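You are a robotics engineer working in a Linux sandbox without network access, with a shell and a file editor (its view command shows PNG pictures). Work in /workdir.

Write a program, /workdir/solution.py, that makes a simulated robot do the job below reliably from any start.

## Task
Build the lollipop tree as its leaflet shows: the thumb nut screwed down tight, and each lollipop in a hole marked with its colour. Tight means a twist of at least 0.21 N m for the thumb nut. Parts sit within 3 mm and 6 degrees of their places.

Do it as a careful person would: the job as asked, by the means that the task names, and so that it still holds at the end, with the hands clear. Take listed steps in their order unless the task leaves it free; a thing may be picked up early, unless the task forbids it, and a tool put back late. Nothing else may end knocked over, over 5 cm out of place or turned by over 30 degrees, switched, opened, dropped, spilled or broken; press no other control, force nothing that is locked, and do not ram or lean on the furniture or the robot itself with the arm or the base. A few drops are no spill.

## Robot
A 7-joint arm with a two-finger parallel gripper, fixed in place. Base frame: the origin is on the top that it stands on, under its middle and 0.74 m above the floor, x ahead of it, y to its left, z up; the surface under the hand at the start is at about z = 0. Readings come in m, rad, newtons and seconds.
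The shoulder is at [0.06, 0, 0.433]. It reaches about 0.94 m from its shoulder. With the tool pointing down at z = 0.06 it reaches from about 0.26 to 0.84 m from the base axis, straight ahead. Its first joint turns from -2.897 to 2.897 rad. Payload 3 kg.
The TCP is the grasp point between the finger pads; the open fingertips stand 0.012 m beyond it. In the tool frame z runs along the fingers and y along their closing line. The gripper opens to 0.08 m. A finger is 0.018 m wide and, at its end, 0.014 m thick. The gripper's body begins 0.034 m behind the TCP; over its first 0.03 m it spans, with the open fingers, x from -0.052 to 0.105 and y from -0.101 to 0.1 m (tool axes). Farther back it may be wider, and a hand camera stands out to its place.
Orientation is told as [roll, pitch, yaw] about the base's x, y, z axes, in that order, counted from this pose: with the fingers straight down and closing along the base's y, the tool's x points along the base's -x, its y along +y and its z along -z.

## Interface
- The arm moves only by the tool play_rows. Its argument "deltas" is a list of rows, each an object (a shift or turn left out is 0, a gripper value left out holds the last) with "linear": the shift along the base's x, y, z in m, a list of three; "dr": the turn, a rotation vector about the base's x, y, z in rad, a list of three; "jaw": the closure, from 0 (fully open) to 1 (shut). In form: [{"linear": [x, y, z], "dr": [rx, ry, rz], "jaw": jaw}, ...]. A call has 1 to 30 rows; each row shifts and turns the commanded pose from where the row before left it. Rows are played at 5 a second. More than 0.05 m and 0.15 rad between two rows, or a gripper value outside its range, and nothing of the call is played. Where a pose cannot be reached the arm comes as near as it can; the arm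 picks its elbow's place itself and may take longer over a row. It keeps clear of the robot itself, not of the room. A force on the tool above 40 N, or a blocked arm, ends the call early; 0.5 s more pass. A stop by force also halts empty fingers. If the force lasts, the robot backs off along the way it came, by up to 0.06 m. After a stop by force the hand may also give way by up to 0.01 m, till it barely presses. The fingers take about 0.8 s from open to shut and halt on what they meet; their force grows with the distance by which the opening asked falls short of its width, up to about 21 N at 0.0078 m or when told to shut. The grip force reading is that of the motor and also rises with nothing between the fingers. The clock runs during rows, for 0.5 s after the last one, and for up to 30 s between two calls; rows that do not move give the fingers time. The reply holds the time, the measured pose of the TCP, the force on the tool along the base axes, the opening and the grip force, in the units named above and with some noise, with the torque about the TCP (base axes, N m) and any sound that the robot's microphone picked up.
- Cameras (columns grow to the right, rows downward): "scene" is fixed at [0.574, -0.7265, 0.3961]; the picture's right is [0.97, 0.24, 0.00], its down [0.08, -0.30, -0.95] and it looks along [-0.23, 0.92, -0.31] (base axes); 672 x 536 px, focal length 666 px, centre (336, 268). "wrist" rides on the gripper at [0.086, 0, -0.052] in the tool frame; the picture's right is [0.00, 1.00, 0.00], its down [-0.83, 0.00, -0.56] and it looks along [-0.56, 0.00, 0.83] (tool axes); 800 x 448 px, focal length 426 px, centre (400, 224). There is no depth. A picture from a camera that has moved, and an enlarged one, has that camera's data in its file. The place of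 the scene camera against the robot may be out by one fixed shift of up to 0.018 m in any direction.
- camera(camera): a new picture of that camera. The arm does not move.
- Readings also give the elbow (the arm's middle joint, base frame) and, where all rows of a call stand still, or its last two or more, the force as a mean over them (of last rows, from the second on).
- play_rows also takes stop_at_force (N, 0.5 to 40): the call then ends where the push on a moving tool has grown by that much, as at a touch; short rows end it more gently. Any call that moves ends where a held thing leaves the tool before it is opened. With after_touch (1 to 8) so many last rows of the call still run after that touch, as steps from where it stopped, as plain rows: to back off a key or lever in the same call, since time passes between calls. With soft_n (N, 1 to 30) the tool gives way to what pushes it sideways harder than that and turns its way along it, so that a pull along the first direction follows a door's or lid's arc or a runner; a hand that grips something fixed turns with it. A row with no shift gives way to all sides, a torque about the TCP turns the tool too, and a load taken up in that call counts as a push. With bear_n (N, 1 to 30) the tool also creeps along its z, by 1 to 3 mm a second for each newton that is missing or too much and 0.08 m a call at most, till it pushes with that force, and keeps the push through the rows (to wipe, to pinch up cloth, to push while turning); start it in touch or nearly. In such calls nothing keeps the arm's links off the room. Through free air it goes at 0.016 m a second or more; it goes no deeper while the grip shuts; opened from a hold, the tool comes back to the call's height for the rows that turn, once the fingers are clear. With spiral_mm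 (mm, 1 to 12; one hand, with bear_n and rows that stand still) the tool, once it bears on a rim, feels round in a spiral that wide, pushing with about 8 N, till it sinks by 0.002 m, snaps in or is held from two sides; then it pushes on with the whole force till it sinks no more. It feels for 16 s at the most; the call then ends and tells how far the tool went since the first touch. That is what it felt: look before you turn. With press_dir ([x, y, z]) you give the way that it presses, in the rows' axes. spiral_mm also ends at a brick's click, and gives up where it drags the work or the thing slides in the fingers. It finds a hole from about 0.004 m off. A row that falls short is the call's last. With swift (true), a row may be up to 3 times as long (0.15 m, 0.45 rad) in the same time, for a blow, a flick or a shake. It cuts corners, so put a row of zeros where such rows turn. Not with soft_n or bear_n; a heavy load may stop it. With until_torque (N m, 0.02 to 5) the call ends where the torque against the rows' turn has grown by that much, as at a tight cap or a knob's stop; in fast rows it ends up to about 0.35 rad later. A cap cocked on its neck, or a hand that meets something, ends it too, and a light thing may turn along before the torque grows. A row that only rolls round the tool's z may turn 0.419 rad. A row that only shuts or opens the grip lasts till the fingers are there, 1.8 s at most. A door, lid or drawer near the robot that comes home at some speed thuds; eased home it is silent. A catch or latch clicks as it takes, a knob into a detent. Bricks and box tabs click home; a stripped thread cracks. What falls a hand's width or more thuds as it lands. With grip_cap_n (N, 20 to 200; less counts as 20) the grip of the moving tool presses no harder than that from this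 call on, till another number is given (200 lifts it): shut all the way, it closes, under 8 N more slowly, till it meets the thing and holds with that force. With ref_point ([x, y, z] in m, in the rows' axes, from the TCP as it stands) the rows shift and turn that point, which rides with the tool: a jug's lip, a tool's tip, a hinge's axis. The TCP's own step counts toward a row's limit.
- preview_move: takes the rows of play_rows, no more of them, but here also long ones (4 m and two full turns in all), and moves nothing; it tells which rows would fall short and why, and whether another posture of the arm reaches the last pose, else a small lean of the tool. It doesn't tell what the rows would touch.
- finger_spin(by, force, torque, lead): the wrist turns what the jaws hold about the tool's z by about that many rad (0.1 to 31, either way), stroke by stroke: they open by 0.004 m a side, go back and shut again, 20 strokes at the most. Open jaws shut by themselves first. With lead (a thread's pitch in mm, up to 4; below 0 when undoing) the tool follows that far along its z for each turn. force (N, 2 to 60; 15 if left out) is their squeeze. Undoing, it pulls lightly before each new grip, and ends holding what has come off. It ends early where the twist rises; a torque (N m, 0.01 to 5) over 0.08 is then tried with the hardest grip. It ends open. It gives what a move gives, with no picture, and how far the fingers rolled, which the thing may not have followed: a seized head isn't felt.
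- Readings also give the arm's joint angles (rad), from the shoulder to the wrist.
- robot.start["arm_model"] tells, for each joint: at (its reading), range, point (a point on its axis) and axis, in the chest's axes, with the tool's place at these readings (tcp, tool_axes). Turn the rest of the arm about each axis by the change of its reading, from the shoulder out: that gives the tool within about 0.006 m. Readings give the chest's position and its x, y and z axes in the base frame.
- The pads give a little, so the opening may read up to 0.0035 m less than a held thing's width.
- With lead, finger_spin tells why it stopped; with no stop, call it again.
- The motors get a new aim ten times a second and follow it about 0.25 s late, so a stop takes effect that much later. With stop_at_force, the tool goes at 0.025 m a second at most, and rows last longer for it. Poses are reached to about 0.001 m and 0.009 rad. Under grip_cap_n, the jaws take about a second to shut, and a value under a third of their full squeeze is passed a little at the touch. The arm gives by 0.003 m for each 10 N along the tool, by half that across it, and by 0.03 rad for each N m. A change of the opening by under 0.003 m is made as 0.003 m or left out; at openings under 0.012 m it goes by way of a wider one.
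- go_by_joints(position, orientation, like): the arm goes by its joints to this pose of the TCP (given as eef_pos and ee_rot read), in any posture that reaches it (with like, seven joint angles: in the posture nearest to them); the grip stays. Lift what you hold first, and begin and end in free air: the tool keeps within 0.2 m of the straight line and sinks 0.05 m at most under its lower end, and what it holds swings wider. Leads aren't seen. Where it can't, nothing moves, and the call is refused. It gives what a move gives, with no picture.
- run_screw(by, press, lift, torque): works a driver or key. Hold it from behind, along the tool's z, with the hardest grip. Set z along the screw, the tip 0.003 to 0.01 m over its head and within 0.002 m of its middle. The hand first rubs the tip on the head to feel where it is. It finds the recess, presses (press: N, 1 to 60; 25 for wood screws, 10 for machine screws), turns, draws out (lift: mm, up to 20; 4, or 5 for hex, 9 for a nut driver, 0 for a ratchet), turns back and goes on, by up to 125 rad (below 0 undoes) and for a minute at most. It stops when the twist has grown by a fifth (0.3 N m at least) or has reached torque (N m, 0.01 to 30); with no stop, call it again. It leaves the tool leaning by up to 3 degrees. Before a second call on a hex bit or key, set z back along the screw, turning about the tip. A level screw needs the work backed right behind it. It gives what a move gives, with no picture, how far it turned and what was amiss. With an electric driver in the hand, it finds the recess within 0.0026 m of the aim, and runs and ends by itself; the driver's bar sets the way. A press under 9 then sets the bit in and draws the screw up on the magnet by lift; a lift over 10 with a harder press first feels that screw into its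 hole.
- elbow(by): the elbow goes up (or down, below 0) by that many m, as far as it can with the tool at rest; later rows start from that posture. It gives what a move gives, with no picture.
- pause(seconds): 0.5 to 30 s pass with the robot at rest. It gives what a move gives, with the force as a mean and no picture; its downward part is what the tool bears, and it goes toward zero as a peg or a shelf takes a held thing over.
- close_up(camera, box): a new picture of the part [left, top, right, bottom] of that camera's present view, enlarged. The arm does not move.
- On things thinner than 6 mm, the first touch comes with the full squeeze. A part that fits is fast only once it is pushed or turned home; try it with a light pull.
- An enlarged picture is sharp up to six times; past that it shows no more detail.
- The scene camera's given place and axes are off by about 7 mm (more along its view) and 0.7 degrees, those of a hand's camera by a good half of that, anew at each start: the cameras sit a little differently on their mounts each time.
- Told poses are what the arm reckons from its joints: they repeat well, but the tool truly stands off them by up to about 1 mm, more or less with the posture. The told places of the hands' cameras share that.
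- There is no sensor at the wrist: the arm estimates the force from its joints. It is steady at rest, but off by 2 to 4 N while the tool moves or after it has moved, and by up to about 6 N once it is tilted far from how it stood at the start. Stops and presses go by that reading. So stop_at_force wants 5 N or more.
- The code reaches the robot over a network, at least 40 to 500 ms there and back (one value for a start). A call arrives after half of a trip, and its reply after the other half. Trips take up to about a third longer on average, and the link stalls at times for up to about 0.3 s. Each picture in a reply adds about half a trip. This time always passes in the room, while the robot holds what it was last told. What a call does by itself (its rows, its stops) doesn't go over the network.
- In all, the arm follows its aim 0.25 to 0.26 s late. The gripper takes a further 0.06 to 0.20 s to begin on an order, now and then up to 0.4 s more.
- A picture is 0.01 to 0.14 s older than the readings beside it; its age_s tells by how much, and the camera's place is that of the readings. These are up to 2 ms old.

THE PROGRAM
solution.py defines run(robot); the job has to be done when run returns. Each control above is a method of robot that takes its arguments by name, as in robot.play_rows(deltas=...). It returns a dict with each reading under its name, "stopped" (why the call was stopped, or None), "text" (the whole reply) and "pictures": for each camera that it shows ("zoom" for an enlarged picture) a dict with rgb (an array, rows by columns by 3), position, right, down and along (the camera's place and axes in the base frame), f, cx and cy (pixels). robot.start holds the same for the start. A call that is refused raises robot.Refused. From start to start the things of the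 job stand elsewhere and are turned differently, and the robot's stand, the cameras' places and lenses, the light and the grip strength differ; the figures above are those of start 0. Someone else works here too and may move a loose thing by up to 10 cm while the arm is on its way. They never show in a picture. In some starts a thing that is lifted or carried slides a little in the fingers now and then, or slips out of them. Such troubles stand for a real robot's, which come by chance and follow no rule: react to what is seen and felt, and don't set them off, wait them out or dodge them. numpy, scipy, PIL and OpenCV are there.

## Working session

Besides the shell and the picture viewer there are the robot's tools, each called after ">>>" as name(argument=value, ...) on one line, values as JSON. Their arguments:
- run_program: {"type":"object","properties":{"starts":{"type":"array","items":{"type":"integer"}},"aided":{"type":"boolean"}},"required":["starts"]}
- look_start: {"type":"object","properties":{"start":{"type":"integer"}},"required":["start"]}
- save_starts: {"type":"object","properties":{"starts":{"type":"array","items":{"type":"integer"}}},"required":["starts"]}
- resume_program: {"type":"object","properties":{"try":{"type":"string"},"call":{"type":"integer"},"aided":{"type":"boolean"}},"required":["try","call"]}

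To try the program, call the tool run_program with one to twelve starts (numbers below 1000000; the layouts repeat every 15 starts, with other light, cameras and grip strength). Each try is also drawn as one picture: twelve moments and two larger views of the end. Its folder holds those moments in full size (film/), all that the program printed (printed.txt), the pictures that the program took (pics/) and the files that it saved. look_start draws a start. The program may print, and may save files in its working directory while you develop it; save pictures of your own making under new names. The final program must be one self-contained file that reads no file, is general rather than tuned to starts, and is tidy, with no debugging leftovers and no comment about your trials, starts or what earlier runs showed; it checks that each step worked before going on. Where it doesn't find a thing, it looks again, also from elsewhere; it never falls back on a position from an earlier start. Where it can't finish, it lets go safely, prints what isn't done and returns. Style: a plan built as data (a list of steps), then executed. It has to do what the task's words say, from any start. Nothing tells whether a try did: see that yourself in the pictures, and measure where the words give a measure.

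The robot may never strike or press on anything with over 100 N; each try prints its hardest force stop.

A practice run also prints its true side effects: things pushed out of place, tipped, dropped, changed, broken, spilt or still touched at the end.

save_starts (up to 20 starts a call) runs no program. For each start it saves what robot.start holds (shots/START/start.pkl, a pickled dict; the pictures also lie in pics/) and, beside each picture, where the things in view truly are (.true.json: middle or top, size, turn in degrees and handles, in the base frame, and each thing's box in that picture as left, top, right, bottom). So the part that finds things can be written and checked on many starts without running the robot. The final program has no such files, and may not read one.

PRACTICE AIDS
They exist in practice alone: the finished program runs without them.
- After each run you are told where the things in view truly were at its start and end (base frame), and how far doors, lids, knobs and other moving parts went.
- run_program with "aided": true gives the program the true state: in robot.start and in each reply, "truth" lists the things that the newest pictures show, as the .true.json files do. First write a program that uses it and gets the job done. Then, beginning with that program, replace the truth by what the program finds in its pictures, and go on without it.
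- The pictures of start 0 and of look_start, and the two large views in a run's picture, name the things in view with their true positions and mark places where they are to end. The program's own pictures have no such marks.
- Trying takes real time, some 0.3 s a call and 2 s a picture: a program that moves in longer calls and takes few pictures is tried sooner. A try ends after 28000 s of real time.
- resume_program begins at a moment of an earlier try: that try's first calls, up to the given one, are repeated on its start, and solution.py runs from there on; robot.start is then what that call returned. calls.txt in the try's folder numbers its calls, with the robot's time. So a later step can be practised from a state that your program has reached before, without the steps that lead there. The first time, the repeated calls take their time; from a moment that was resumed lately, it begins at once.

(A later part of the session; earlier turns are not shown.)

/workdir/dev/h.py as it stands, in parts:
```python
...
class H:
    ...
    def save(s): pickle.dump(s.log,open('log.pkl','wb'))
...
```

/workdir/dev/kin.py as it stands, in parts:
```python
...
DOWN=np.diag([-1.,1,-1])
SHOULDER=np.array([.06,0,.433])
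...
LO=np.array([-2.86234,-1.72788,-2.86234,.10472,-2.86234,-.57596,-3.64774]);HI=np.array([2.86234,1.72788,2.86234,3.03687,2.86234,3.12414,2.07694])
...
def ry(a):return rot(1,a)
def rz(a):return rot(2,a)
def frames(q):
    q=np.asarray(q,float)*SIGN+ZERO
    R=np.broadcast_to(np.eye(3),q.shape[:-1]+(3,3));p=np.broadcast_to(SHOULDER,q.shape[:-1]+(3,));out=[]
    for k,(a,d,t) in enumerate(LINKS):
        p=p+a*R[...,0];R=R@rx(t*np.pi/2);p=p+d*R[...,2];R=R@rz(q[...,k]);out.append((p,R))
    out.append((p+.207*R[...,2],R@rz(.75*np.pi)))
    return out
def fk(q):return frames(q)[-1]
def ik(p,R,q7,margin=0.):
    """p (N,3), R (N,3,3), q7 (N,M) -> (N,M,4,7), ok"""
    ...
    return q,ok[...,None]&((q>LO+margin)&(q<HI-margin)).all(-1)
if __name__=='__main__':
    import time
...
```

View /workdir/dev/t.png

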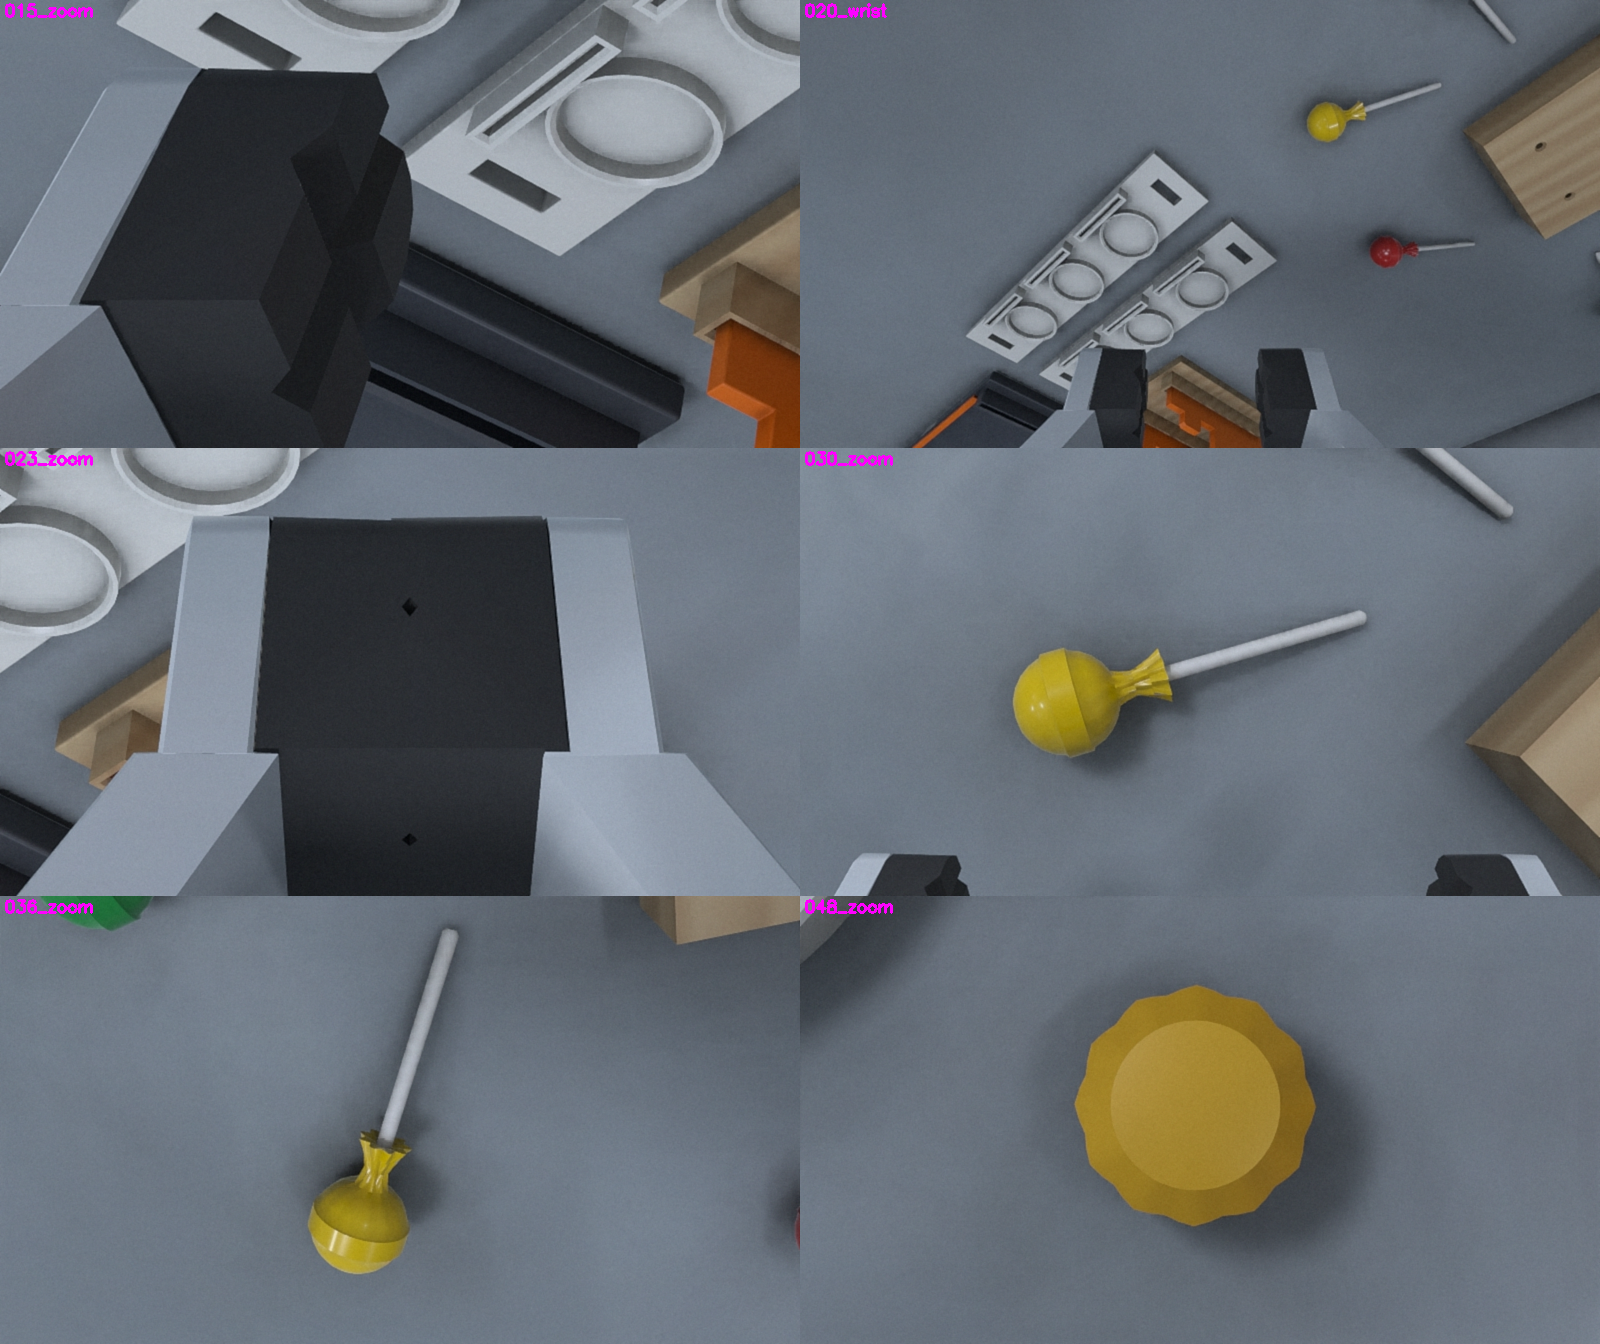

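View /workdir/dev/t2.png

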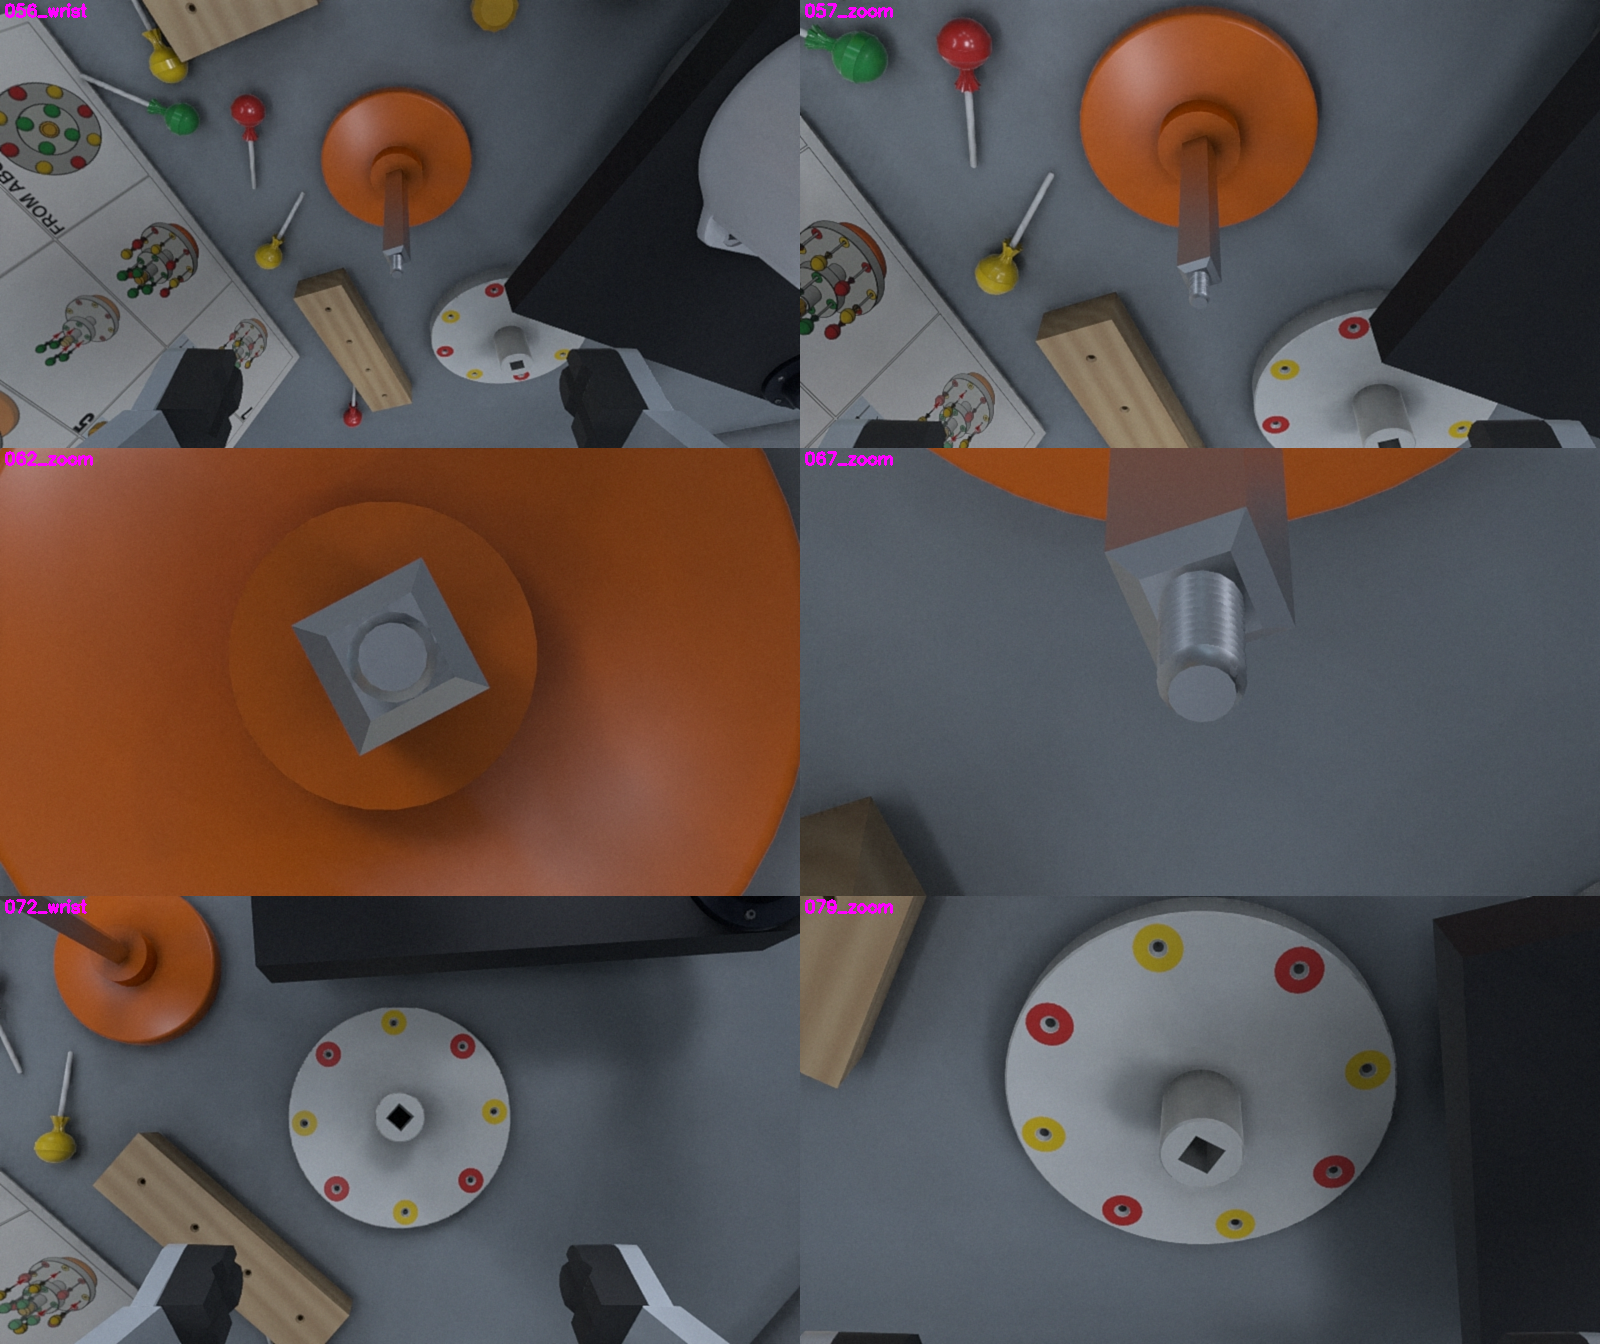

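```bash
cd /workdir; cat > dev/vis.py <<'E'
import json,cv2,numpy as np
def load(f):
    j=json.load(open(f+'.json'));p={k:(np.array(v) if isinstance(v,list) else v) for k,v in j.items()};p['rgb']=cv2.imread(f+'.png')[:,:,::-1];return p
def ray(p,u,v): return p['along']+p['right']*(u-p['cx'])/p['f']+p['down']*(v-p['cy'])/p['f']
def onz(p,u,v,z):
    d=ray(p,u,v);return p['position']+d*(z-p['position'][2])/d[2]
def onplane(p,u,v,o,n):
    d=ray(p,u,v);return p['position']+d*((np.array(o)-p['position'])@n)/(d@n)
def proj(p,P):
    d=np.asarray(P)-p['position'];z=d@p['along'];return np.stack([p['cx']+p['f']*(d@p['right'])/z,p['cy']+p['f']*(d@p['down'])/z],-1)
def tri(obs):
    A=np.zeros((3,3));b=np.zeros(3)
    for p,u,v in obs:
        d=ray(p,u,v);d/=np.linalg.norm(d);M=np.eye(3)-np.outer(d,d);A+=M;b+=M@p['position']
    return np.linalg.solve(A,b)
E
cat > dev/m1.py <<'E'
import sys;sys.path.insert(0,'dev')
from vis import *
from kin import *
import pickle
np.set_printoptions(precision=4,suppress=True)
P='runs/004_start0/pics/';Q='runs/003_start0/pics/'
log=pickle.load(open('runs/004_start0/log.pkl','rb'))
for n,k,r,s in log:
    if n=='camera':
        p=r['pictures']['wrist'];R=Rotation.from_euler('xyz',s['ee_rot']).as_matrix()@DOWN
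        print(s['finger_gap'],R.T@(p['position']-s['eef_pos']),R.T@p['along'],R.T@p['right'],p['f'], (fk(s['joint angles'])[0]-s['eef_pos'])*1000)
# vertical profile from scene zooms
def prof(p,c,pts):
    c=np.array([*c,0.]);n=c-p['position'];n[2]=0;n/=np.linalg.norm(n);t=np.array([n[1],-n[0],0])
    for name,u,v in pts:
        X=onplane(p,u,v,c,n);print('  ',name,'lat %.4f z %.4f'%((X-c)@t,X[2]))
print('foot');prof(load(Q+'002_zoom'),(.272,.173),[('stud top',304,40),('stud bot',306,80),('cham bot',282,86),('collar top L',259,358),('collar top R',373,356),('collar bot L',260,385),('disc top L',145,405),('disc top R',491,398),('disc bot L',146,433)])
print('small');prof(load(Q+'003_zoom'),(.203,-.059),[('hub top L',159,156),('hub top R',282,150),('hub bot L',168,250),('hub bot R',289,243),('disc top L',38,275),('disc top R',417,243),('disc bot L',46,335),('disc bot R',420,300)])
print('nut');prof(load(Q+'003_zoom'),(.262,.029),[('top L',516,122),('top R',591,120),('wide top L',498,143),('wide bot L',501,180),('boss bot L',518,203),('boss bot R',593,203),('wide R',607,143)])
p=load(P+'072_wrist')
for z in(.014,.018,.02):print('large',z,np.linalg.norm(onz(p,289,221,z)-onz(p,510,221,z))/2,np.linalg.norm(onz(p,304,227,z)-onz(p,494,216,z))/2)
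p=load(P+'079_zoom');print('hub',np.linalg.norm(onz(p,361,256,.06)-onz(p,444,256,.06)),'sq',np.linalg.norm(onz(p,378,263,.06)-onz(p,425,255,.06))/2**.5,'mark',np.linalg.norm(onz(p,333,51,.018)-onz(p,384,51,.018)),'csink',np.linalg.norm(onz(p,348,51,.018)-onz(p,368,51,.018)))
p=load(P+'062_zoom');print('post',np.linalg.norm(onz(p,292,178,.14)-onz(p,423,109,.14)),'top',np.linalg.norm(onz(p,326,189,.144)-onz(p,415,142,.144)),'stud',np.linalg.norm(onz(p,349,208,.157)-onz(p,437,208,.157)),np.linalg.norm(onz(p,357,208,.158)-onz(p,427,208,.158)),'collar',np.linalg.norm(onz(p,229,208,.028)-onz(p,537,208,.028)))
p=load(P+'030_zoom');c=onz(p,266,254,.013);print('lolli',c,np.linalg.norm(onz(p,214,262,.013)-c),np.linalg.norm(onz(p,263,200,.013)-onz(p,283,308,.013)),np.linalg.norm(onz(p,566,169,.002)-c),np.linalg.norm(onz(p,367,226,.01)-c),np.linalg.norm(onz(p,358,201,.01)-onz(p,372,253,.01)),np.linalg.norm(onz(p,470,188,.006)-onz(p,474,202,.006)))
p=load(P+'056_wrist');q=load(P+'072_wrist');print('plate corner',tri([(p,513,312),(q,255,67)]),tri([(p,504,283),(q,272,86)]))
print('plate edge', onz(q,730,33,.1),onz(q,760,54,.07))
a=load(Q+'000_scene');b=load(Q+'007_wrist');z8=load(Q+'008_zoom');z9=load(Q+'009_zoom');z1=load(Q+'001_zoom')
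print('leaf bottom',onz(z8,514,324,0.003),onz(z9,567,331,0.003),onz(z1,52,358,.003),onz(z1,390,526,.003))
print('long block',onz(z9,429,104,.028),onz(z9,394,237,.028),onz(z9,476,173,.028),onz(z9,607,174,.028),onz(z9,738,175,.028),onz(z9,405,90,0))
print('wide block',onz(z8,89,138,.028),onz(z8,630,143,.028),onz(z8,126,65,.028),onz(z8,269,67,.028),onz(z8,553,69,.028))
z10=load(Q+'010_zoom');print('wall',onz(z10,10,222,0),onz(z10,440,225,0))
E
python3 dev/m1.py; python3 -c "
import json
for s in (4,7,14):
  for c in ('scene','wrist'):
    for t in json.load(open(f'shots/{s}/pics/000_{c}.true.json'))['things']:
        if not t['name'].endswith(' lollipop') and c=='scene': print(s,t)
"
```

```text
0.08 [ 0.0862 -0.0009 -0.0508] [-0.5621 -0.0012  0.827 ] [-0.0021  1.     -0.    ] 426.5 [-0.2315 -0.2297 -0.1532]
0.048 [ 0.0863 -0.001  -0.0508] [-0.5623 -0.0002  0.8269] [-0.0004  1.     -0.0001] 426.5 [-0.3315 -0.1297 -0.1532]
0.0269 [ 0.0862 -0.001  -0.0509] [-0.5607 -0.0002  0.828 ] [-0.0004  1.     -0.0001] 426.5 [-0.3315 -0.1297 -0.1532]
0.0 [ 0.0862 -0.001  -0.0509] [-0.5607 -0.0002  0.828 ] [-0.0004  1.     -0.0001] 426.5 [-0.3315 -0.1297 -0.1532]
0.08 [ 0.0856 -0.001  -0.0509] [-0.5618 -0.0001  0.8273] [-0.0008  1.     -0.0004] 426.5 [ 0.0539  1.0839 -0.1544]
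0.08 [ 0.0856 -0.0005 -0.0508] [-0.5624 -0.0006  0.8269] [-0.0005  1.      0.0005] 426.5 [ 0.1149  0.8213 -0.0098]
0.08 [ 0.087  -0.0007 -0.0506] [-0.5617  0.0011  0.8274] [-0.0007  1.     -0.0017] 426.5 [-0.3867  0.3674 -0.406 ]
0.08 [ 0.0857 -0.001  -0.0508] [-0.562   0.0007  0.8271] [-0.0003  1.     -0.001 ] 426.5 [-0.2418  0.1169 -0.162 ]
0.08 [ 0.0876  0.0007 -0.0507] [-0.5625 -0.0005  0.8268] [-0.0007  1.      0.    ] 426.5 [ 0.0904 -0.5253 -0.1892]
0.08 [ 0.0861 -0.0009 -0.0508] [-0.5619  0.0006  0.8272] [-0.0004  1.     -0.001 ] 426.5 [ 0.262  -0.1852 -0.1171]
0.08 [ 0.0874  0.0002 -0.0508] [-0.5616  0.0009  0.8273] [ 0.0013  1.     -0.0003] 426.5 [0.3539 0.1567 0.2173]
0.08 [ 0.0866 -0.0003 -0.0507] [-0.5621  0.0011  0.8271] [ 0.0009  1.0001 -0.0007] 426.5 [0.1508 0.0838 0.0828]
0.08 [ 0.0867  0.0012 -0.051 ] [-0.5622  0.0005  0.8269] [ 0.0001  1.     -0.0005] 426.5 [-0.1193  0.2672  0.3527]
foot
   stud top lat -0.0058 z 0.1724
   stud bot lat -0.0055 z 0.1574
   cham bot lat -0.0143 z 0.1553
   collar top L lat -0.0260 z 0.0491
   collar top R lat 0.0172 z 0.0487
   collar bot L lat -0.0260 z 0.0382
   disc top L lat -0.0698 z 0.0313
   disc top R lat 0.0622 z 0.0303
   disc bot L lat -0.0699 z 0.0198
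small
   hub top L lat -0.0210 z 0.0631
   hub top R lat 0.0111 z 0.0612
   hub bot L lat -0.0210 z 0.0353
   hub bot R lat 0.0110 z 0.0334
   disc top L lat -0.0550 z 0.0322
   disc top R lat 0.0454 z 0.0291
   disc bot L lat -0.0546 z 0.0142
   disc bot R lat 0.0452 z 0.0116
nut
   top L lat -0.0153 z 0.0404
   top R lat 0.0066 z 0.0396
   wide top L lat -0.0208 z 0.0340
   wide bot L lat -0.0205 z 0.0221
   boss bot L lat -0.0159 z 0.0143
   boss bot R lat 0.0061 z 0.0128
   wide R lat 0.0110 z 0.0319
large 0.014 0.08982959811316674 0.07735820513281647
large 0.018 0.08879320240375609 0.0764656962763663
large 0.02 0.0882750045490508 0.07601944184814123
hub 0.03397104860378454 sq 0.013945238240854365 mark 0.020512299263093406 csink 0.008043976245828697
post 0.013874910002515969 top 0.009253111571454984 stud 0.007581019280329749 0.005999108945917569 collar 0.044247562235412985
lolli [ 0.5173 -0.1823  0.013 ] 0.012649150100284497 0.026420657277760065 0.0790513328930035 0.02525951101381685 0.013220405218374044 0.0036705056238945217
plate corner [0.1476 0.213  0.0992] [0.1477 0.2131 0.0638]
plate edge [-0.1449  0.2123  0.1   ] [-0.1885  0.2162  0.07  ]
leaf bottom [0.5664 0.1687 0.003 ] [0.2735 0.4649 0.003 ] [0.2482 0.5378 0.003 ] [0.5638 0.2164 0.003 ]
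long block [0.2728 0.3098 0.028 ] [0.3107 0.3481 0.028 ] [0.2727 0.3477 0.028 ] [0.2348 0.3859 0.028 ] [0.1968 0.4242 0.028 ] [0.2718 0.3112 0.    ]
wide block [ 0.604 -0.001  0.028] [0.4513 0.1534 0.028 ] [ 0.5658 -0.0014  0.028 ] [0.5275 0.0377 0.028 ] [0.4506 0.115  0.028 ]
wall [0.9636 0.0642 0.    ] [0.7749 0.2553 0.    ]
4 {'name': 'lollipop tree foot', 'centre': [0.385, -0.06, 0.079], 'size': [0.132, 0.132, 0.158], 'yaw': -135.0, 'tilt': 0, 'foot_top_z': [0.0, 0.158], 'box': [294, 209, 362, 301]}
4 {'name': 'large tier', 'centre': [0.476, 0.154, 0.03], 'size': [0.18, 0.18, 0.06], 'yaw': -144.0, 'tilt': 0, 'foot_top_z': [0.0, 0.06]}
4 {'name': 'small tier', 'centre': [0.217, -0.083, 0.025], 'size': [0.1, 0.1, 0.05], 'yaw': -134.0, 'tilt': 0, 'foot_top_z': [0.0, 0.05], 'box': [320, 305, 348, 336]}
4 {'name': 'thumb nut', 'centre': [0.391, -0.482, 0.013], 'size': [0.032, 0.032, 0.026], 'yaw': -132.0, 'tilt': 0, 'foot_top_z': [0.0, 0.026], 'box': [547, 288, 566, 305]}
4 {'name': 'lollipop tree leaflet', 'centre': [0.6, -0.275, 0.133], 'size': [0.42, 0.193, 0.265], 'yaw': -135.0, 'tilt': 0, 'foot_top_z': [0.0, 0.265], 'box': [355, 123, 556, 299]}
4 {'name': 'long lollipop block', 'centre': [0.63, 0.063, 0.014], 'size': [0.22, 0.055, 0.028], 'yaw': -144.0, 'tilt': 0, 'foot_top_z': [0.0, 0.028], 'box': [274, 225, 322, 265]}
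7 {'name': 'lollipop tree foot', 'centre': [0.395, 0.091, 0.079], 'size': [0.132, 0.132, 0.158], 'yaw': 52.0, 'tilt': 0, 'foot_top_z': [0.0, 0.158], 'box': [111, 142, 210, 274]}
7 {'name': 'large tier', 'centre': [0.609, 0.202, 0.03], 'size': [0.18, 0.18, 0.06], 'yaw': -132.0, 'tilt': 0, 'foot_top_z': [0.0, 0.06], 'box': [120, 146, 231, 206]}
7 {'name': 'thumb nut', 'centre': [0.317, -0.42, 0.013], 'size': [0.032, 0.032, 0.026], 'yaw': 65.0, 'tilt': 0, 'foot_top_z': [0.0, 0.026], 'box': [513, 344, 546, 375]}
7 {'name': 'lollipop tree leaflet', 'centre': [0.671, -0.204, 0.133], 'size': [0.42, 0.193, 0.265], 'yaw': -135.0, 'tilt': 0, 'foot_top_z': [0.0, 0.265], 'box': [316, 6, 567, 284]}
14 {'name': 'large tier', 'centre': [0.498, 0.265, 0.03], 'size': [0.18, 0.18, 0.06], 'yaw': -145.0, 'tilt': 0, 'foot_top_z': [0.0, 0.06], 'box': [187, 255, 223, 292]}
14 {'name': 'thumb nut', 'centre': [0.384, -0.286, 0.013], 'size': [0.032, 0.032, 0.026], 'yaw': 123.0, 'tilt': 0, 'foot_top_z': [0.0, 0.026], 'box': [413, 308, 427, 322]}
14 {'name': 'stepped side panel', 'centre': [0.035, -0.573, 0.104], 'size': [0.008, 0.15, 0.187], 'yaw': -135.0, 'tilt': 0, 'foot_top_z': [0.01, 0.197], 'box': [515, 312, 589, 420]}
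14 {'name': 'stepped side panel', 'centre': [-0.014, -0.622, 0.104], 'size': [0.008, 0.15, 0.187], 'yaw': -135.0, 'tilt': 0, 'foot_top_z': [0.01, 0.197], 'box': [543, 327, 621, 440]}
14 {'name': 'side panel rest', 'centre': [0.01, -0.598, 0.013], 'size': [0.12, 0.166, 0.026], 'yaw': -135.0, 'tilt': 0, 'foot_top_z': [0.0, 0.026], 'box': [502, 398, 619, 459]}
```

```bash
cd /workdir; cat > dev/ov.py <<'E'
import sys;sys.path.insert(0,'dev')
from vis import *
from kin import *
import pickle,itertools
log=pickle.load(open('runs/004_start0/log.pkl','rb'))
zs=[(r['pictures']['zoom'],s) for n,k,r,s in log if n=='close_up' and k['camera']=='scene']
ims=[]
off=np.array([float(x) for x in sys.argv[1:4]])
def box(c,h,R=np.eye(3)): return np.array(c),np.array(h),R
def bx(x,y,z): return box([np.mean(x),np.mean(y),np.mean(z)],[np.ptp(x)/2,np.ptp(y)/2,np.ptp(z)/2])
B=[bx((-.02,.02),(-.101,.1),(-.05,-.034)),bx((-.026,.026),(-.101,.1),(-.07,-.05)),bx((-.031,.031),(-.101,.1),(-.1,-.07)),bx((-.052,-.032),(-.015,.015),(-.075,-.04)),
 box((.088,0,-.053),(.0125,.0125,.0125),ry(np.radians(-34.2))),bx((-.009,.009),(.04,.054),(-.009,.012)),bx((-.009,.009),(-.04,-.054),(-.009,.012)),bx((-.0105,.0105),(.048,.066),(-.034,-.009)),bx((-.0105,.0105),(-.048,-.066),(-.034,-.009)),
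 bx((-.03,.03),(.03,.094),(-.137,-.1)),bx((-.012,.012),(-.103,-.04),(-.12,-.1))]
for p,s in zs:
    p=dict(p);p['position']=p['position']+off
    im=p['rgb'][:,:,::-1].copy();t,R=fk(s['joint angles'])
    for c,h,Rb in B:
        V=np.array(list(itertools.product([-1,1],repeat=3)));X=t+(c+(V*h)@Rb.T)@R.T;uv=proj(p,X)
        for i in range(8):
            for j in range(i):
                if np.abs(V[i]-V[j]).sum()==2: cv2.line(im,tuple(uv[i].astype(int)),tuple(uv[j].astype(int)),(0,0,255),1)
    ims.append(im)
cv2.imwrite('dev/t.png',np.vstack([np.hstack(ims[:3]),np.hstack(ims[3:])]))
E
python3 dev/ov.py 0.002 0.002 -0.007
```

```text
(no output)
```

View /workdir/dev/t.png

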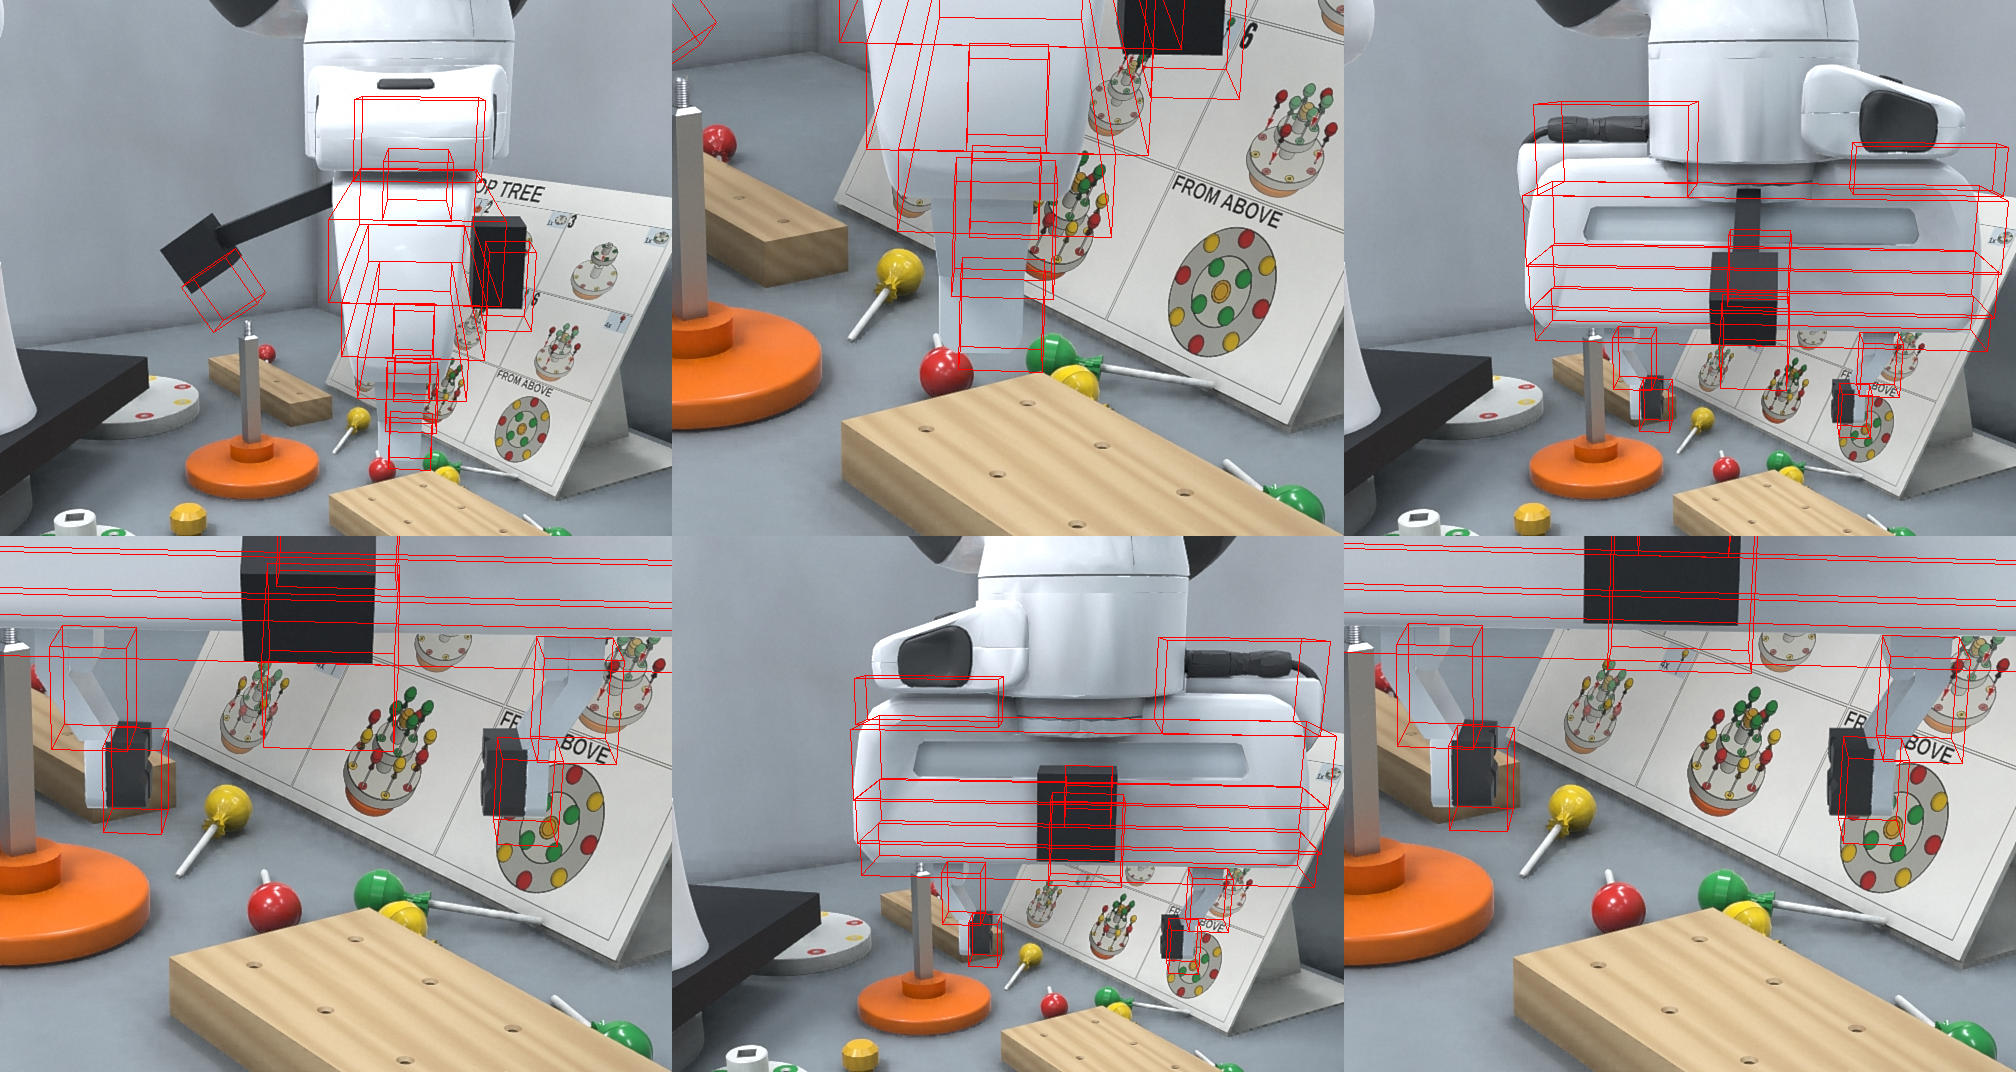

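```bash
cd /workdir; cat > dev/m2.py <<'E'
import sys;sys.path.insert(0,'dev')
from vis import *
from kin import *
import pickle,itertools
from scipy.optimize import least_squares
np.set_printoptions(precision=4,suppress=True)
log=pickle.load(open('runs/004_start0/log.pkl','rb'))
zs=[(r['pictures']['zoom'],s) for n,k,r,s in log if n=='close_up' and k['camera']=='scene']
Q='runs/003_start0/pics/'
f2,f3=load(Q+'002_zoom'),load(Q+'003_zoom');sc=load(Q+'000_scene')
def T(i,x): t,R=fk(zs[i][1]['joint angles']);return t+R@np.array(x)
obs=[(f2,304,40,(.272,.173,.158)),(f2,316,357,(.272,.173,.035)),(f3,220,153,(.203,-.059,.05)),(f3,553,121,(.262,.029,.026)),
(zs[1][0],309,352,T(1,(0.009,-.054,.011))),(zs[3][0],87,271,T(3,(0.009,.054,.011))),(zs[3][0],547,279,T(3,(0.009,-.054,.011))),(zs[5][0],89,270,T(5,(-0.009,-.054,.011))),(zs[5][0],548,279,T(5,(-0.009,.054,.011)))]
obs[4]=(zs[1][0],309,352,T(1,(0,-.054,.012)))
def adj(p,x):
    p=dict(p);R=Rotation.from_rotvec(x[3:]).as_matrix();p['position']=p['position']+x[:3]
    for k in('right','down','along'):p[k]=R@p[k]
    return p
def res(x): return np.concatenate([(proj(adj(p,x),X)-(u,v))/p['f']*1000 for p,u,v,X in obs]+[x*10])
for o in obs: print(o[1:3],proj(o[0],o[3]))
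s=least_squares(res,np.zeros(6));print(s.x,s.fun);np.save('dev/sc0.npy',s.x)
def tool(i,u,v,ax,val):
    p=adj(zs[i][0],s.x);t,R=fk(zs[i][1]['joint angles']);return R.T@(onplane(p,u,v,t+R[:,ax]*val,R[:,ax])-t)
for n,u,v,y in[('cam',161,250,-.0125),('cam',214,214,.0125),('cam',241,259,-.0125),('cam',191,293,-.0125),('brk',332,183,0),('brk',332,206,0),('brk',222,230,0),('box',475,227,-.015),('box',526,227,-.015),('box',523,308,-.015),('box',471,308,-.015),('hand',333,175,0),('hand',478,175,0),('hand',340,290,0),('hand',460,300,0),('hand',355,382,-.095),('hand',432,382,-.095),('l7',305,150,0),('l7',508,150,0),('grip',316,168,-.08),('grip',495,168,-.08)]: print(n,tool(0,u,v,1,y))
for n,u,v,x in[('cam',366,305,.09),('cam',433,305,.09),('hand',181,300,0),('hand',636,250,0),('hand top',230,160,0),('hand top',600,165,0),('grip',622,130,0),('grip',470,68,0),('grip',612,155,0),('cable',176,150,0),('cable',205,117,0),('l7',306,162,0),('l7',306,42,0),('l7',514,42,0)]: print(n,tool(2,u,v,0,x))
for n,u,v,x in[('box',366,236,-.052),('box',444,325,-.052)]: print(n,tool(4,u,v,0,x))
for n,u,v in[('f',49,135),('f',85,205),('f',66,96),('f',97,96),('f',118,186),('f',106,205),('f',150,200),('f',147,270),('f',87,271)]: print(n,tool(3,u,v,0,.005))
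E
python3 dev/m2.py
```

```text
(304, 40) [320.8411  77.9797]
(316, 357) [328.3818 390.8602]
(220, 153) [243.1164 192.0831]
(553, 121) [570.3767 163.5978]
(309, 352) [338.1934 398.2822]
(87, 271) [114.1522 317.547 ]
(547, 279) [565.3089 331.9799]
(89, 270) [115.5599 315.426 ]
(548, 279) [567.1129 330.9548]
[ 0.0066  0.0081 -0.0107 -0.0092  0.0096  0.0004] [ 0.033  -0.5606  0.1017 -0.7153  0.1198  0.2043  0.1204  0.8894  1.4289
 -1.8184 -0.3882  0.517  -0.5436  1.0573 -0.707  -0.0918 -0.1355  0.5183
  0.0659  0.0806 -0.107  -0.0921  0.0965  0.0038]
cam [ 0.1081 -0.0125 -0.0683]
cam [ 0.0886  0.0125 -0.0808]
cam [ 0.0724 -0.0125 -0.0645]
cam [ 0.0957 -0.0125 -0.049 ]
brk [ 0.0327 -0.     -0.0961]
brk [ 0.0328  0.     -0.0861]
brk [ 0.0827 -0.     -0.0753]
box [-0.0296 -0.015  -0.0792]
box [-0.0511 -0.015  -0.0792]
box [-0.0516 -0.015  -0.0441]
box [-0.0291 -0.015  -0.0439]
hand [ 0.0323 -0.     -0.0995]
hand [-0.0309  0.     -0.0994]
hand [ 0.0296 -0.     -0.0483]
hand [-0.0248 -0.     -0.0441]
hand [ 0.0169 -0.095  -0.0339]
hand [-0.0115 -0.095  -0.0343]
l7 [ 0.0444  0.     -0.1103]
l7 [-0.0433  0.     -0.1099]
grip [ 0.0318 -0.08   -0.11  ]
grip [-0.0324 -0.08   -0.1099]
cam [ 0.09    0.0123 -0.0624]
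cam [ 0.09   -0.0122 -0.0626]
hand [ 0.      0.1034 -0.0435]
hand [-0.     -0.1012 -0.0677]
hand top [-0.      0.0776 -0.1067]
hand top [-0.     -0.083  -0.1042]
grip [ 0.     -0.0911 -0.1187]
grip [ 0.     -0.0264 -0.1442]
grip [-0.     -0.0878 -0.1084]
cable [-0.      0.1017 -0.1111]
cable [ 0.      0.0879 -0.1251]
l7 [ 0.      0.0438 -0.1058]
l7 [-0.      0.0429 -0.1554]
l7 [-0.     -0.0443 -0.1543]
box [-0.052  -0.0153 -0.0809]
box [-0.052   0.0164 -0.0452]
f [ 0.005   0.0626 -0.0215]
f [ 0.005   0.0545 -0.0045]
f [ 0.005   0.0583 -0.031 ]
f [ 0.005   0.051  -0.0311]
f [ 0.005   0.0465 -0.0093]
f [ 0.005   0.0494 -0.0045]
f [ 0.005   0.0389 -0.006 ]
f [0.005  0.0399 0.0116]
f [0.005  0.0544 0.0121]
```

```bash
cd /workdir; cat > dev/col.py <<'E'
import itertools
from kin import *
def span(x,y,z,R=np.eye(3)):
    return np.array([np.mean(x),np.mean(y),np.mean(z)]),np.array([np.ptp(x),np.ptp(y),np.ptp(z)])/2,R
BODY=[span((-.021,.021),(-.102,.102),(-.05,-.034)),span((-.027,.027),(-.103,.103),(-.07,-.05)),span((-.032,.032),(-.103,.103),(-.106,-.07)),
      span((-.052,-.02),(-.016,.016),(-.081,-.044)),span((.078,.104),(-.013,.013),(-.078,-.052),ry(np.radians(-34.2))),span((.03,.08),(-.005,.005),(-.096,-.074)),
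      span((-.033,.033),(-.092,.102),(-.145,-.106))]
def fingers(gap):
    return [b for s in(1,-1) for b in (span((-.009,.009),(s*gap/2,s*(gap/2+.0145)),(-.009,.012)),span((-.0105,.0105),(s*(gap/2+.005),s*(gap/2+.026)),(-.034,-.012)))]
def edge_points(c,h,R,step):
    pts=[]
    for ax in range(3):
        n=int(2*h[ax]/step)+2
        for s in itertools.product((-1,1),repeat=2):
            p=np.tile(np.insert(np.array(s,float),ax,0),(n,1));p[:,ax]=np.linspace(-1,1,n);pts.append(p)
    return c+(np.unique(np.vstack(pts),axis=0)*h)@R.T
def box_sdf(P,c,h,R):
    d=np.abs((P-c)@R)-h
    return np.sqrt((np.maximum(d,0)**2).sum(-1))+np.minimum(d.max(-1),0)
def cyl_sdf(P,c,r,z0,z1):
    a=np.hypot(P[...,0]-c[0],P[...,1]-c[1])-r;b=np.abs(P[...,2]-(z0+z1)/2)-(z1-z0)/2
    return np.hypot(np.maximum(a,0),np.maximum(b,0))+np.minimum(np.maximum(a,b),0)
ARM={2:[(0,0,-.1,.06),(0,0,-.05,.055),(.08,.06,0,.058),(.08,.02,0,.058)],3:[(0,0,.02,.058),(0,0,.06,.058),(-.08,.095,0,.06),(-.08,.06,0,.058)],
4:[(0,0,-.22,.06),(0,.04,-.18,.052),(0,.08,-.13,.036),(0,.085,-.08,.036),(0,.055,0,.058),(0,.08,0,.055)],5:[(0,0,0,.058),(.044,0,0,.056),(.088,.035,0,.054),(.088,-.015,0,.054)],6:[(0,0,.075,.048)]}
def arm_spheres(F,links):
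    C=[F[k][0][...,None,:]+np.array(ARM[k])[:,:3]@np.swapaxes(F[k][1],-1,-2) for k in links]
    return np.concatenate(C,-2),np.concatenate([np.array(ARM[k])[:,3] for k in links])
PLATE=span((-.3,.148),(-.213,.213),(.064,.1))
def self_gap(q):
    F=frames(q);C,r=arm_spheres(F,(4,5,6));p,R=F[-1]
    H=np.vstack([edge_points(*b,.04) for b in BODY[2:5]+BODY[:1]]+[[[0,0,.012]]])
    C=np.concatenate([C,p[...,None,:]+H@np.swapaxes(R,-1,-2)],-2);r=np.concatenate([r,np.zeros(len(H))])
    d=np.minimum(cyl_sdf(C,(.06,0),.062,.2,.433),cyl_sdf(C,(.05,0),.085,.1,.235))
    d=np.minimum(d,box_sdf(C,*PLATE))
    z2=F[1][1][...,None,:,2];v=C-SHOULDER;t=np.clip((v*z2).sum(-1),-.07,.07);d=np.minimum(d,np.linalg.norm(v-t[...,None]*z2,axis=-1)-.06)
    z3=F[2][1][...,None,:,2];t=np.clip((v*z3).sum(-1),0,.15);d=np.minimum(d,np.linalg.norm(v-t[...,None]*z3,axis=-1)-.06)
    return (d-r).min(-1)
def hand_gap(p,R,gap,balls,cyls):
    L=np.einsum('...ji,...kj->...ki',R,balls[:,:3]-p[...,None,:])
    B=BODY+fingers(gap)
    d=np.min([(box_sdf(L,*b)-balls[:,3]).min(-1) for b in B],0)
    H=p[...,None,:]+np.vstack([edge_points(*b,.03) for b in B])@np.swapaxes(R,-1,-2)
    d=np.minimum(d,H[...,2].min(-1))
    for c in cyls:d=np.minimum(d,cyl_sdf(H,*c).min(-1))
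    return d
if __name__=='__main__':
    for q in ([1.4, -0.983, -1.101, 3.03, -1.04, 1.042, -0.716],[1.274, -1.269, -1.133, 3.004, -1.094, 1.332, -0.852],[1.78, -0.431, -0.686, 2.985, -0.531, 0.565, -1.302]):print(self_gap(np.array(q)))
E
python3 dev/col.py
cat > dev/feas.py <<'E'
import sys;sys.path.insert(0,'dev')
from col import *
D=np.radians
def tree(c,a0,skip,kind):
    B=[]
    def lolli(x,y,z):
        B.append((x,y,z,.0135));B.extend((x,y,z-t,r) for t,r in[(.022,.007),(.034,.003),(.044,.003),(.054,.003)])
    for k in range(4):
        a=a0+np.pi/4+k*np.pi/2
        if kind=='g' and k==0: continue
        lolli(c[0]+.036*np.cos(a),c[1]+.036*np.sin(a),.179)
    for k in range(8):
        if kind=='g' or k==skip or (kind=='r' and k%2): continue
        a=a0+k*np.pi/4;lolli(c[0]+.077*np.cos(a),c[1]+.077*np.sin(a),.119)
    B.append((*c,.16,.018))
    for a in np.arange(0,6.28,.2):B.append((c[0]+.046*np.cos(a),c[1]+.046*np.sin(a),.109,.005))
    return np.array(B),[(c,.09,.035,.053),(c,.05,.095,.113),(c,.017,0,.171)]
def study(rho,kind,az,alphas,phis,up=.004):
    c=np.array([.06+rho,0]);a0=az-(0 if kind=='r' else np.pi/4);B,cy=tree(c,a0,0 if kind=='r' else 1,kind)
    rr,z=(.036,.179) if kind=='g' else (.077,.119)
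    head=np.array([c[0]+rr*np.cos(az),c[1]+rr*np.sin(az),z+up])
    A,PH,PS=np.meshgrid(D(alphas),D(phis),D(np.arange(0,360,7.5)),indexing='ij')
    # stick in tool = Rz(phi) Ry(alpha) z
    R=(rz(PS)@DOWN@ry(-A)@rz(-PH)).reshape(-1,3,3);p=head-.004*R[:,:,2]
    g=hand_gap(p,R,.034,B,cy);good=np.where(g>.003)[0]
    out=np.zeros(len(p),bool)
    if len(good):
        q,ok=ik(p[good],R[good],np.broadcast_to(np.linspace(LO[6]+.05,HI[6]-.05,40),(len(good),40)),.03)
        idx=np.argwhere(ok);s=self_gap(q[ok]) if len(idx) else np.zeros(0);out[good[idx[s>.02,0]]]=True
    return out.reshape(A.shape),(g>.003).reshape(A.shape)
if __name__=='__main__':
  al=np.array([0,10,20,30,37,45,55,65,82])
  for kind in 'gry':
    o,g=study(.5,kind,0,al,np.array([0,20,45,90,135,160,180]));print(kind,'hand-only count [alpha x phi]');print(g.sum(-1).T)
  for kind in 'gry':
    for rho in (.27,.30,.33,.36,.40):
        s=''
        for az in (0,45,90,112,135,157,180):
            o,g=study(rho,kind,D(az),al,np.array([0]));s+=' | %3d: '%az+''.join(str(min(9,int(n))) if n else '.' for n in o.sum(-1)[:,0])
        print(kind,rho,s)
E
time python3 dev/feas.py
```

```text
0.0029132181896290646
0.0017408093151234164
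0.067148857389564
g hand-only count [alpha x phi]
[[26 26 26 22 22 16 13 13 13]
 [26 25 26 24 24 20 16 16 12]
 [26 23 27 28 26 24 23 20 16]
 [26 22 27 27 27 25 25 25 23]
 [26 23 27 28 26 24 22 20 16]
 [26 25 26 24 24 18 16 16 12]
 [26 26 26 22 19 13 13 13 13]]
r hand-only count [alpha x phi]
[[ 0  0 11 13 15 15 15 13 13]
 [ 0  0 10 11 12 13 15 15 16]
 [ 0  0  4  7 10 13 16 17 15]
 [ 0  0  1 15 19 21 24 24 21]
 [ 0  6  9 11 12 14 16 17 17]
 [ 0  8 10 11 12 13 15 16 16]
 [ 0  7 11 13 15 15 15 13 13]]
y hand-only count [alpha x phi]
[[ 0  0  0 15 14  9  9  9  9]
 [ 0  0  1 10 11 12 12 12 10]
 [ 0  0  3  8 11 13 14 15 15]
 [ 0  0  0  2  8 21 19 18 16]
 [ 0  2  6  9 11 13 14 15 15]
 [ 0  2 11 11 11 12 12 12 10]
 [ 0  3 13 15 14  9  9  9  9]]
g 0.27  |   0: 999999999 |  45: 999999999 |  90: 999999999 | 112: 999999999 | 135: 999999986 | 157: 999996322 | 180: 999773...
g 0.3  |   0: 999999999 |  45: 999999999 |  90: 999999999 | 112: 999999999 | 135: 999999999 | 157: 999997665 | 180: 999995443
g 0.33  |   0: 999999999 |  45: 999999999 |  90: 999999999 | 112: 999999999 | 135: 999999998 | 157: 999999664 | 180: 999997663
g 0.36  |   0: 999999999 |  45: 999999999 |  90: 999999999 | 112: 999999999 | 135: 999999999 | 157: 999999986 | 180: 999999886
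g 0.4  |   0: 999999999 |  45: 999999999 |  90: 999999999 | 112: 999999999 | 135: 999999999 | 157: 999999999 | 180: 999999998
r 0.27  |   0: ..9999999 |  45: ..9999999 |  90: ..9999999 | 112: ..9999996 | 135: ..9777761 | 157: ..1.111.. | 180: .........
r 0.3  |   0: ..9999999 |  45: ..9999999 |  90: ..9999999 | 112: ..9999999 | 135: ..9999994 | 157: ..875443. | 180: ..72.....
r 0.33  |   0: ..9999999 |  45: ..9999999 |  90: ..9999999 | 112: ..9999999 | 135: ..9999996 | 157: ..9998762 | 180: ..998664.
r 0.36  |   0: ..9999999 |  45: ..9999999 |  90: ..9999999 | 112: ..9999999 | 135: ..9999997 | 157: ..9999863 | 180: ..999984.
r 0.4  |   0: ..9999999 |  45: ..9999999 |  90: ..9999999 | 112: ..9999999 | 135: ..9999998 | 157: ..9999975 | 180: ..9999962
y 0.27  |   0: ...999999 |  45: ...999999 |  90: ...999999 | 112: ...999994 | 135: ...86444. | 157: ...11.... | 180: .........
y 0.3  |   0: ...999999 |  45: ...999999 |  90: ...999999 | 112: ...999997 | 135: ...998772 | 157: ...84211. | 180: ...2.....
y 0.33  |   0: ...999999 |  45: ...999999 |  90: ...999999 | 112: ...999998 | 135: ...999884 | 157: ...98644. | 180: ...96....
y 0.36  |   0: ...999999 |  45: ...999999 |  90: ...999999 | 112: ...999999 | 135: ...999985 | 157: ...997541 | 180: ...9942..
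y 0.4  |   0: ...999999 |  45: ...999999 |  90: ...999999 | 112: ...999999 | 135: ...999996 | 157: ...997653 | 180: ...99642.
real	0m24.128s
user	0m22.952s
sys	0m1.368s
```

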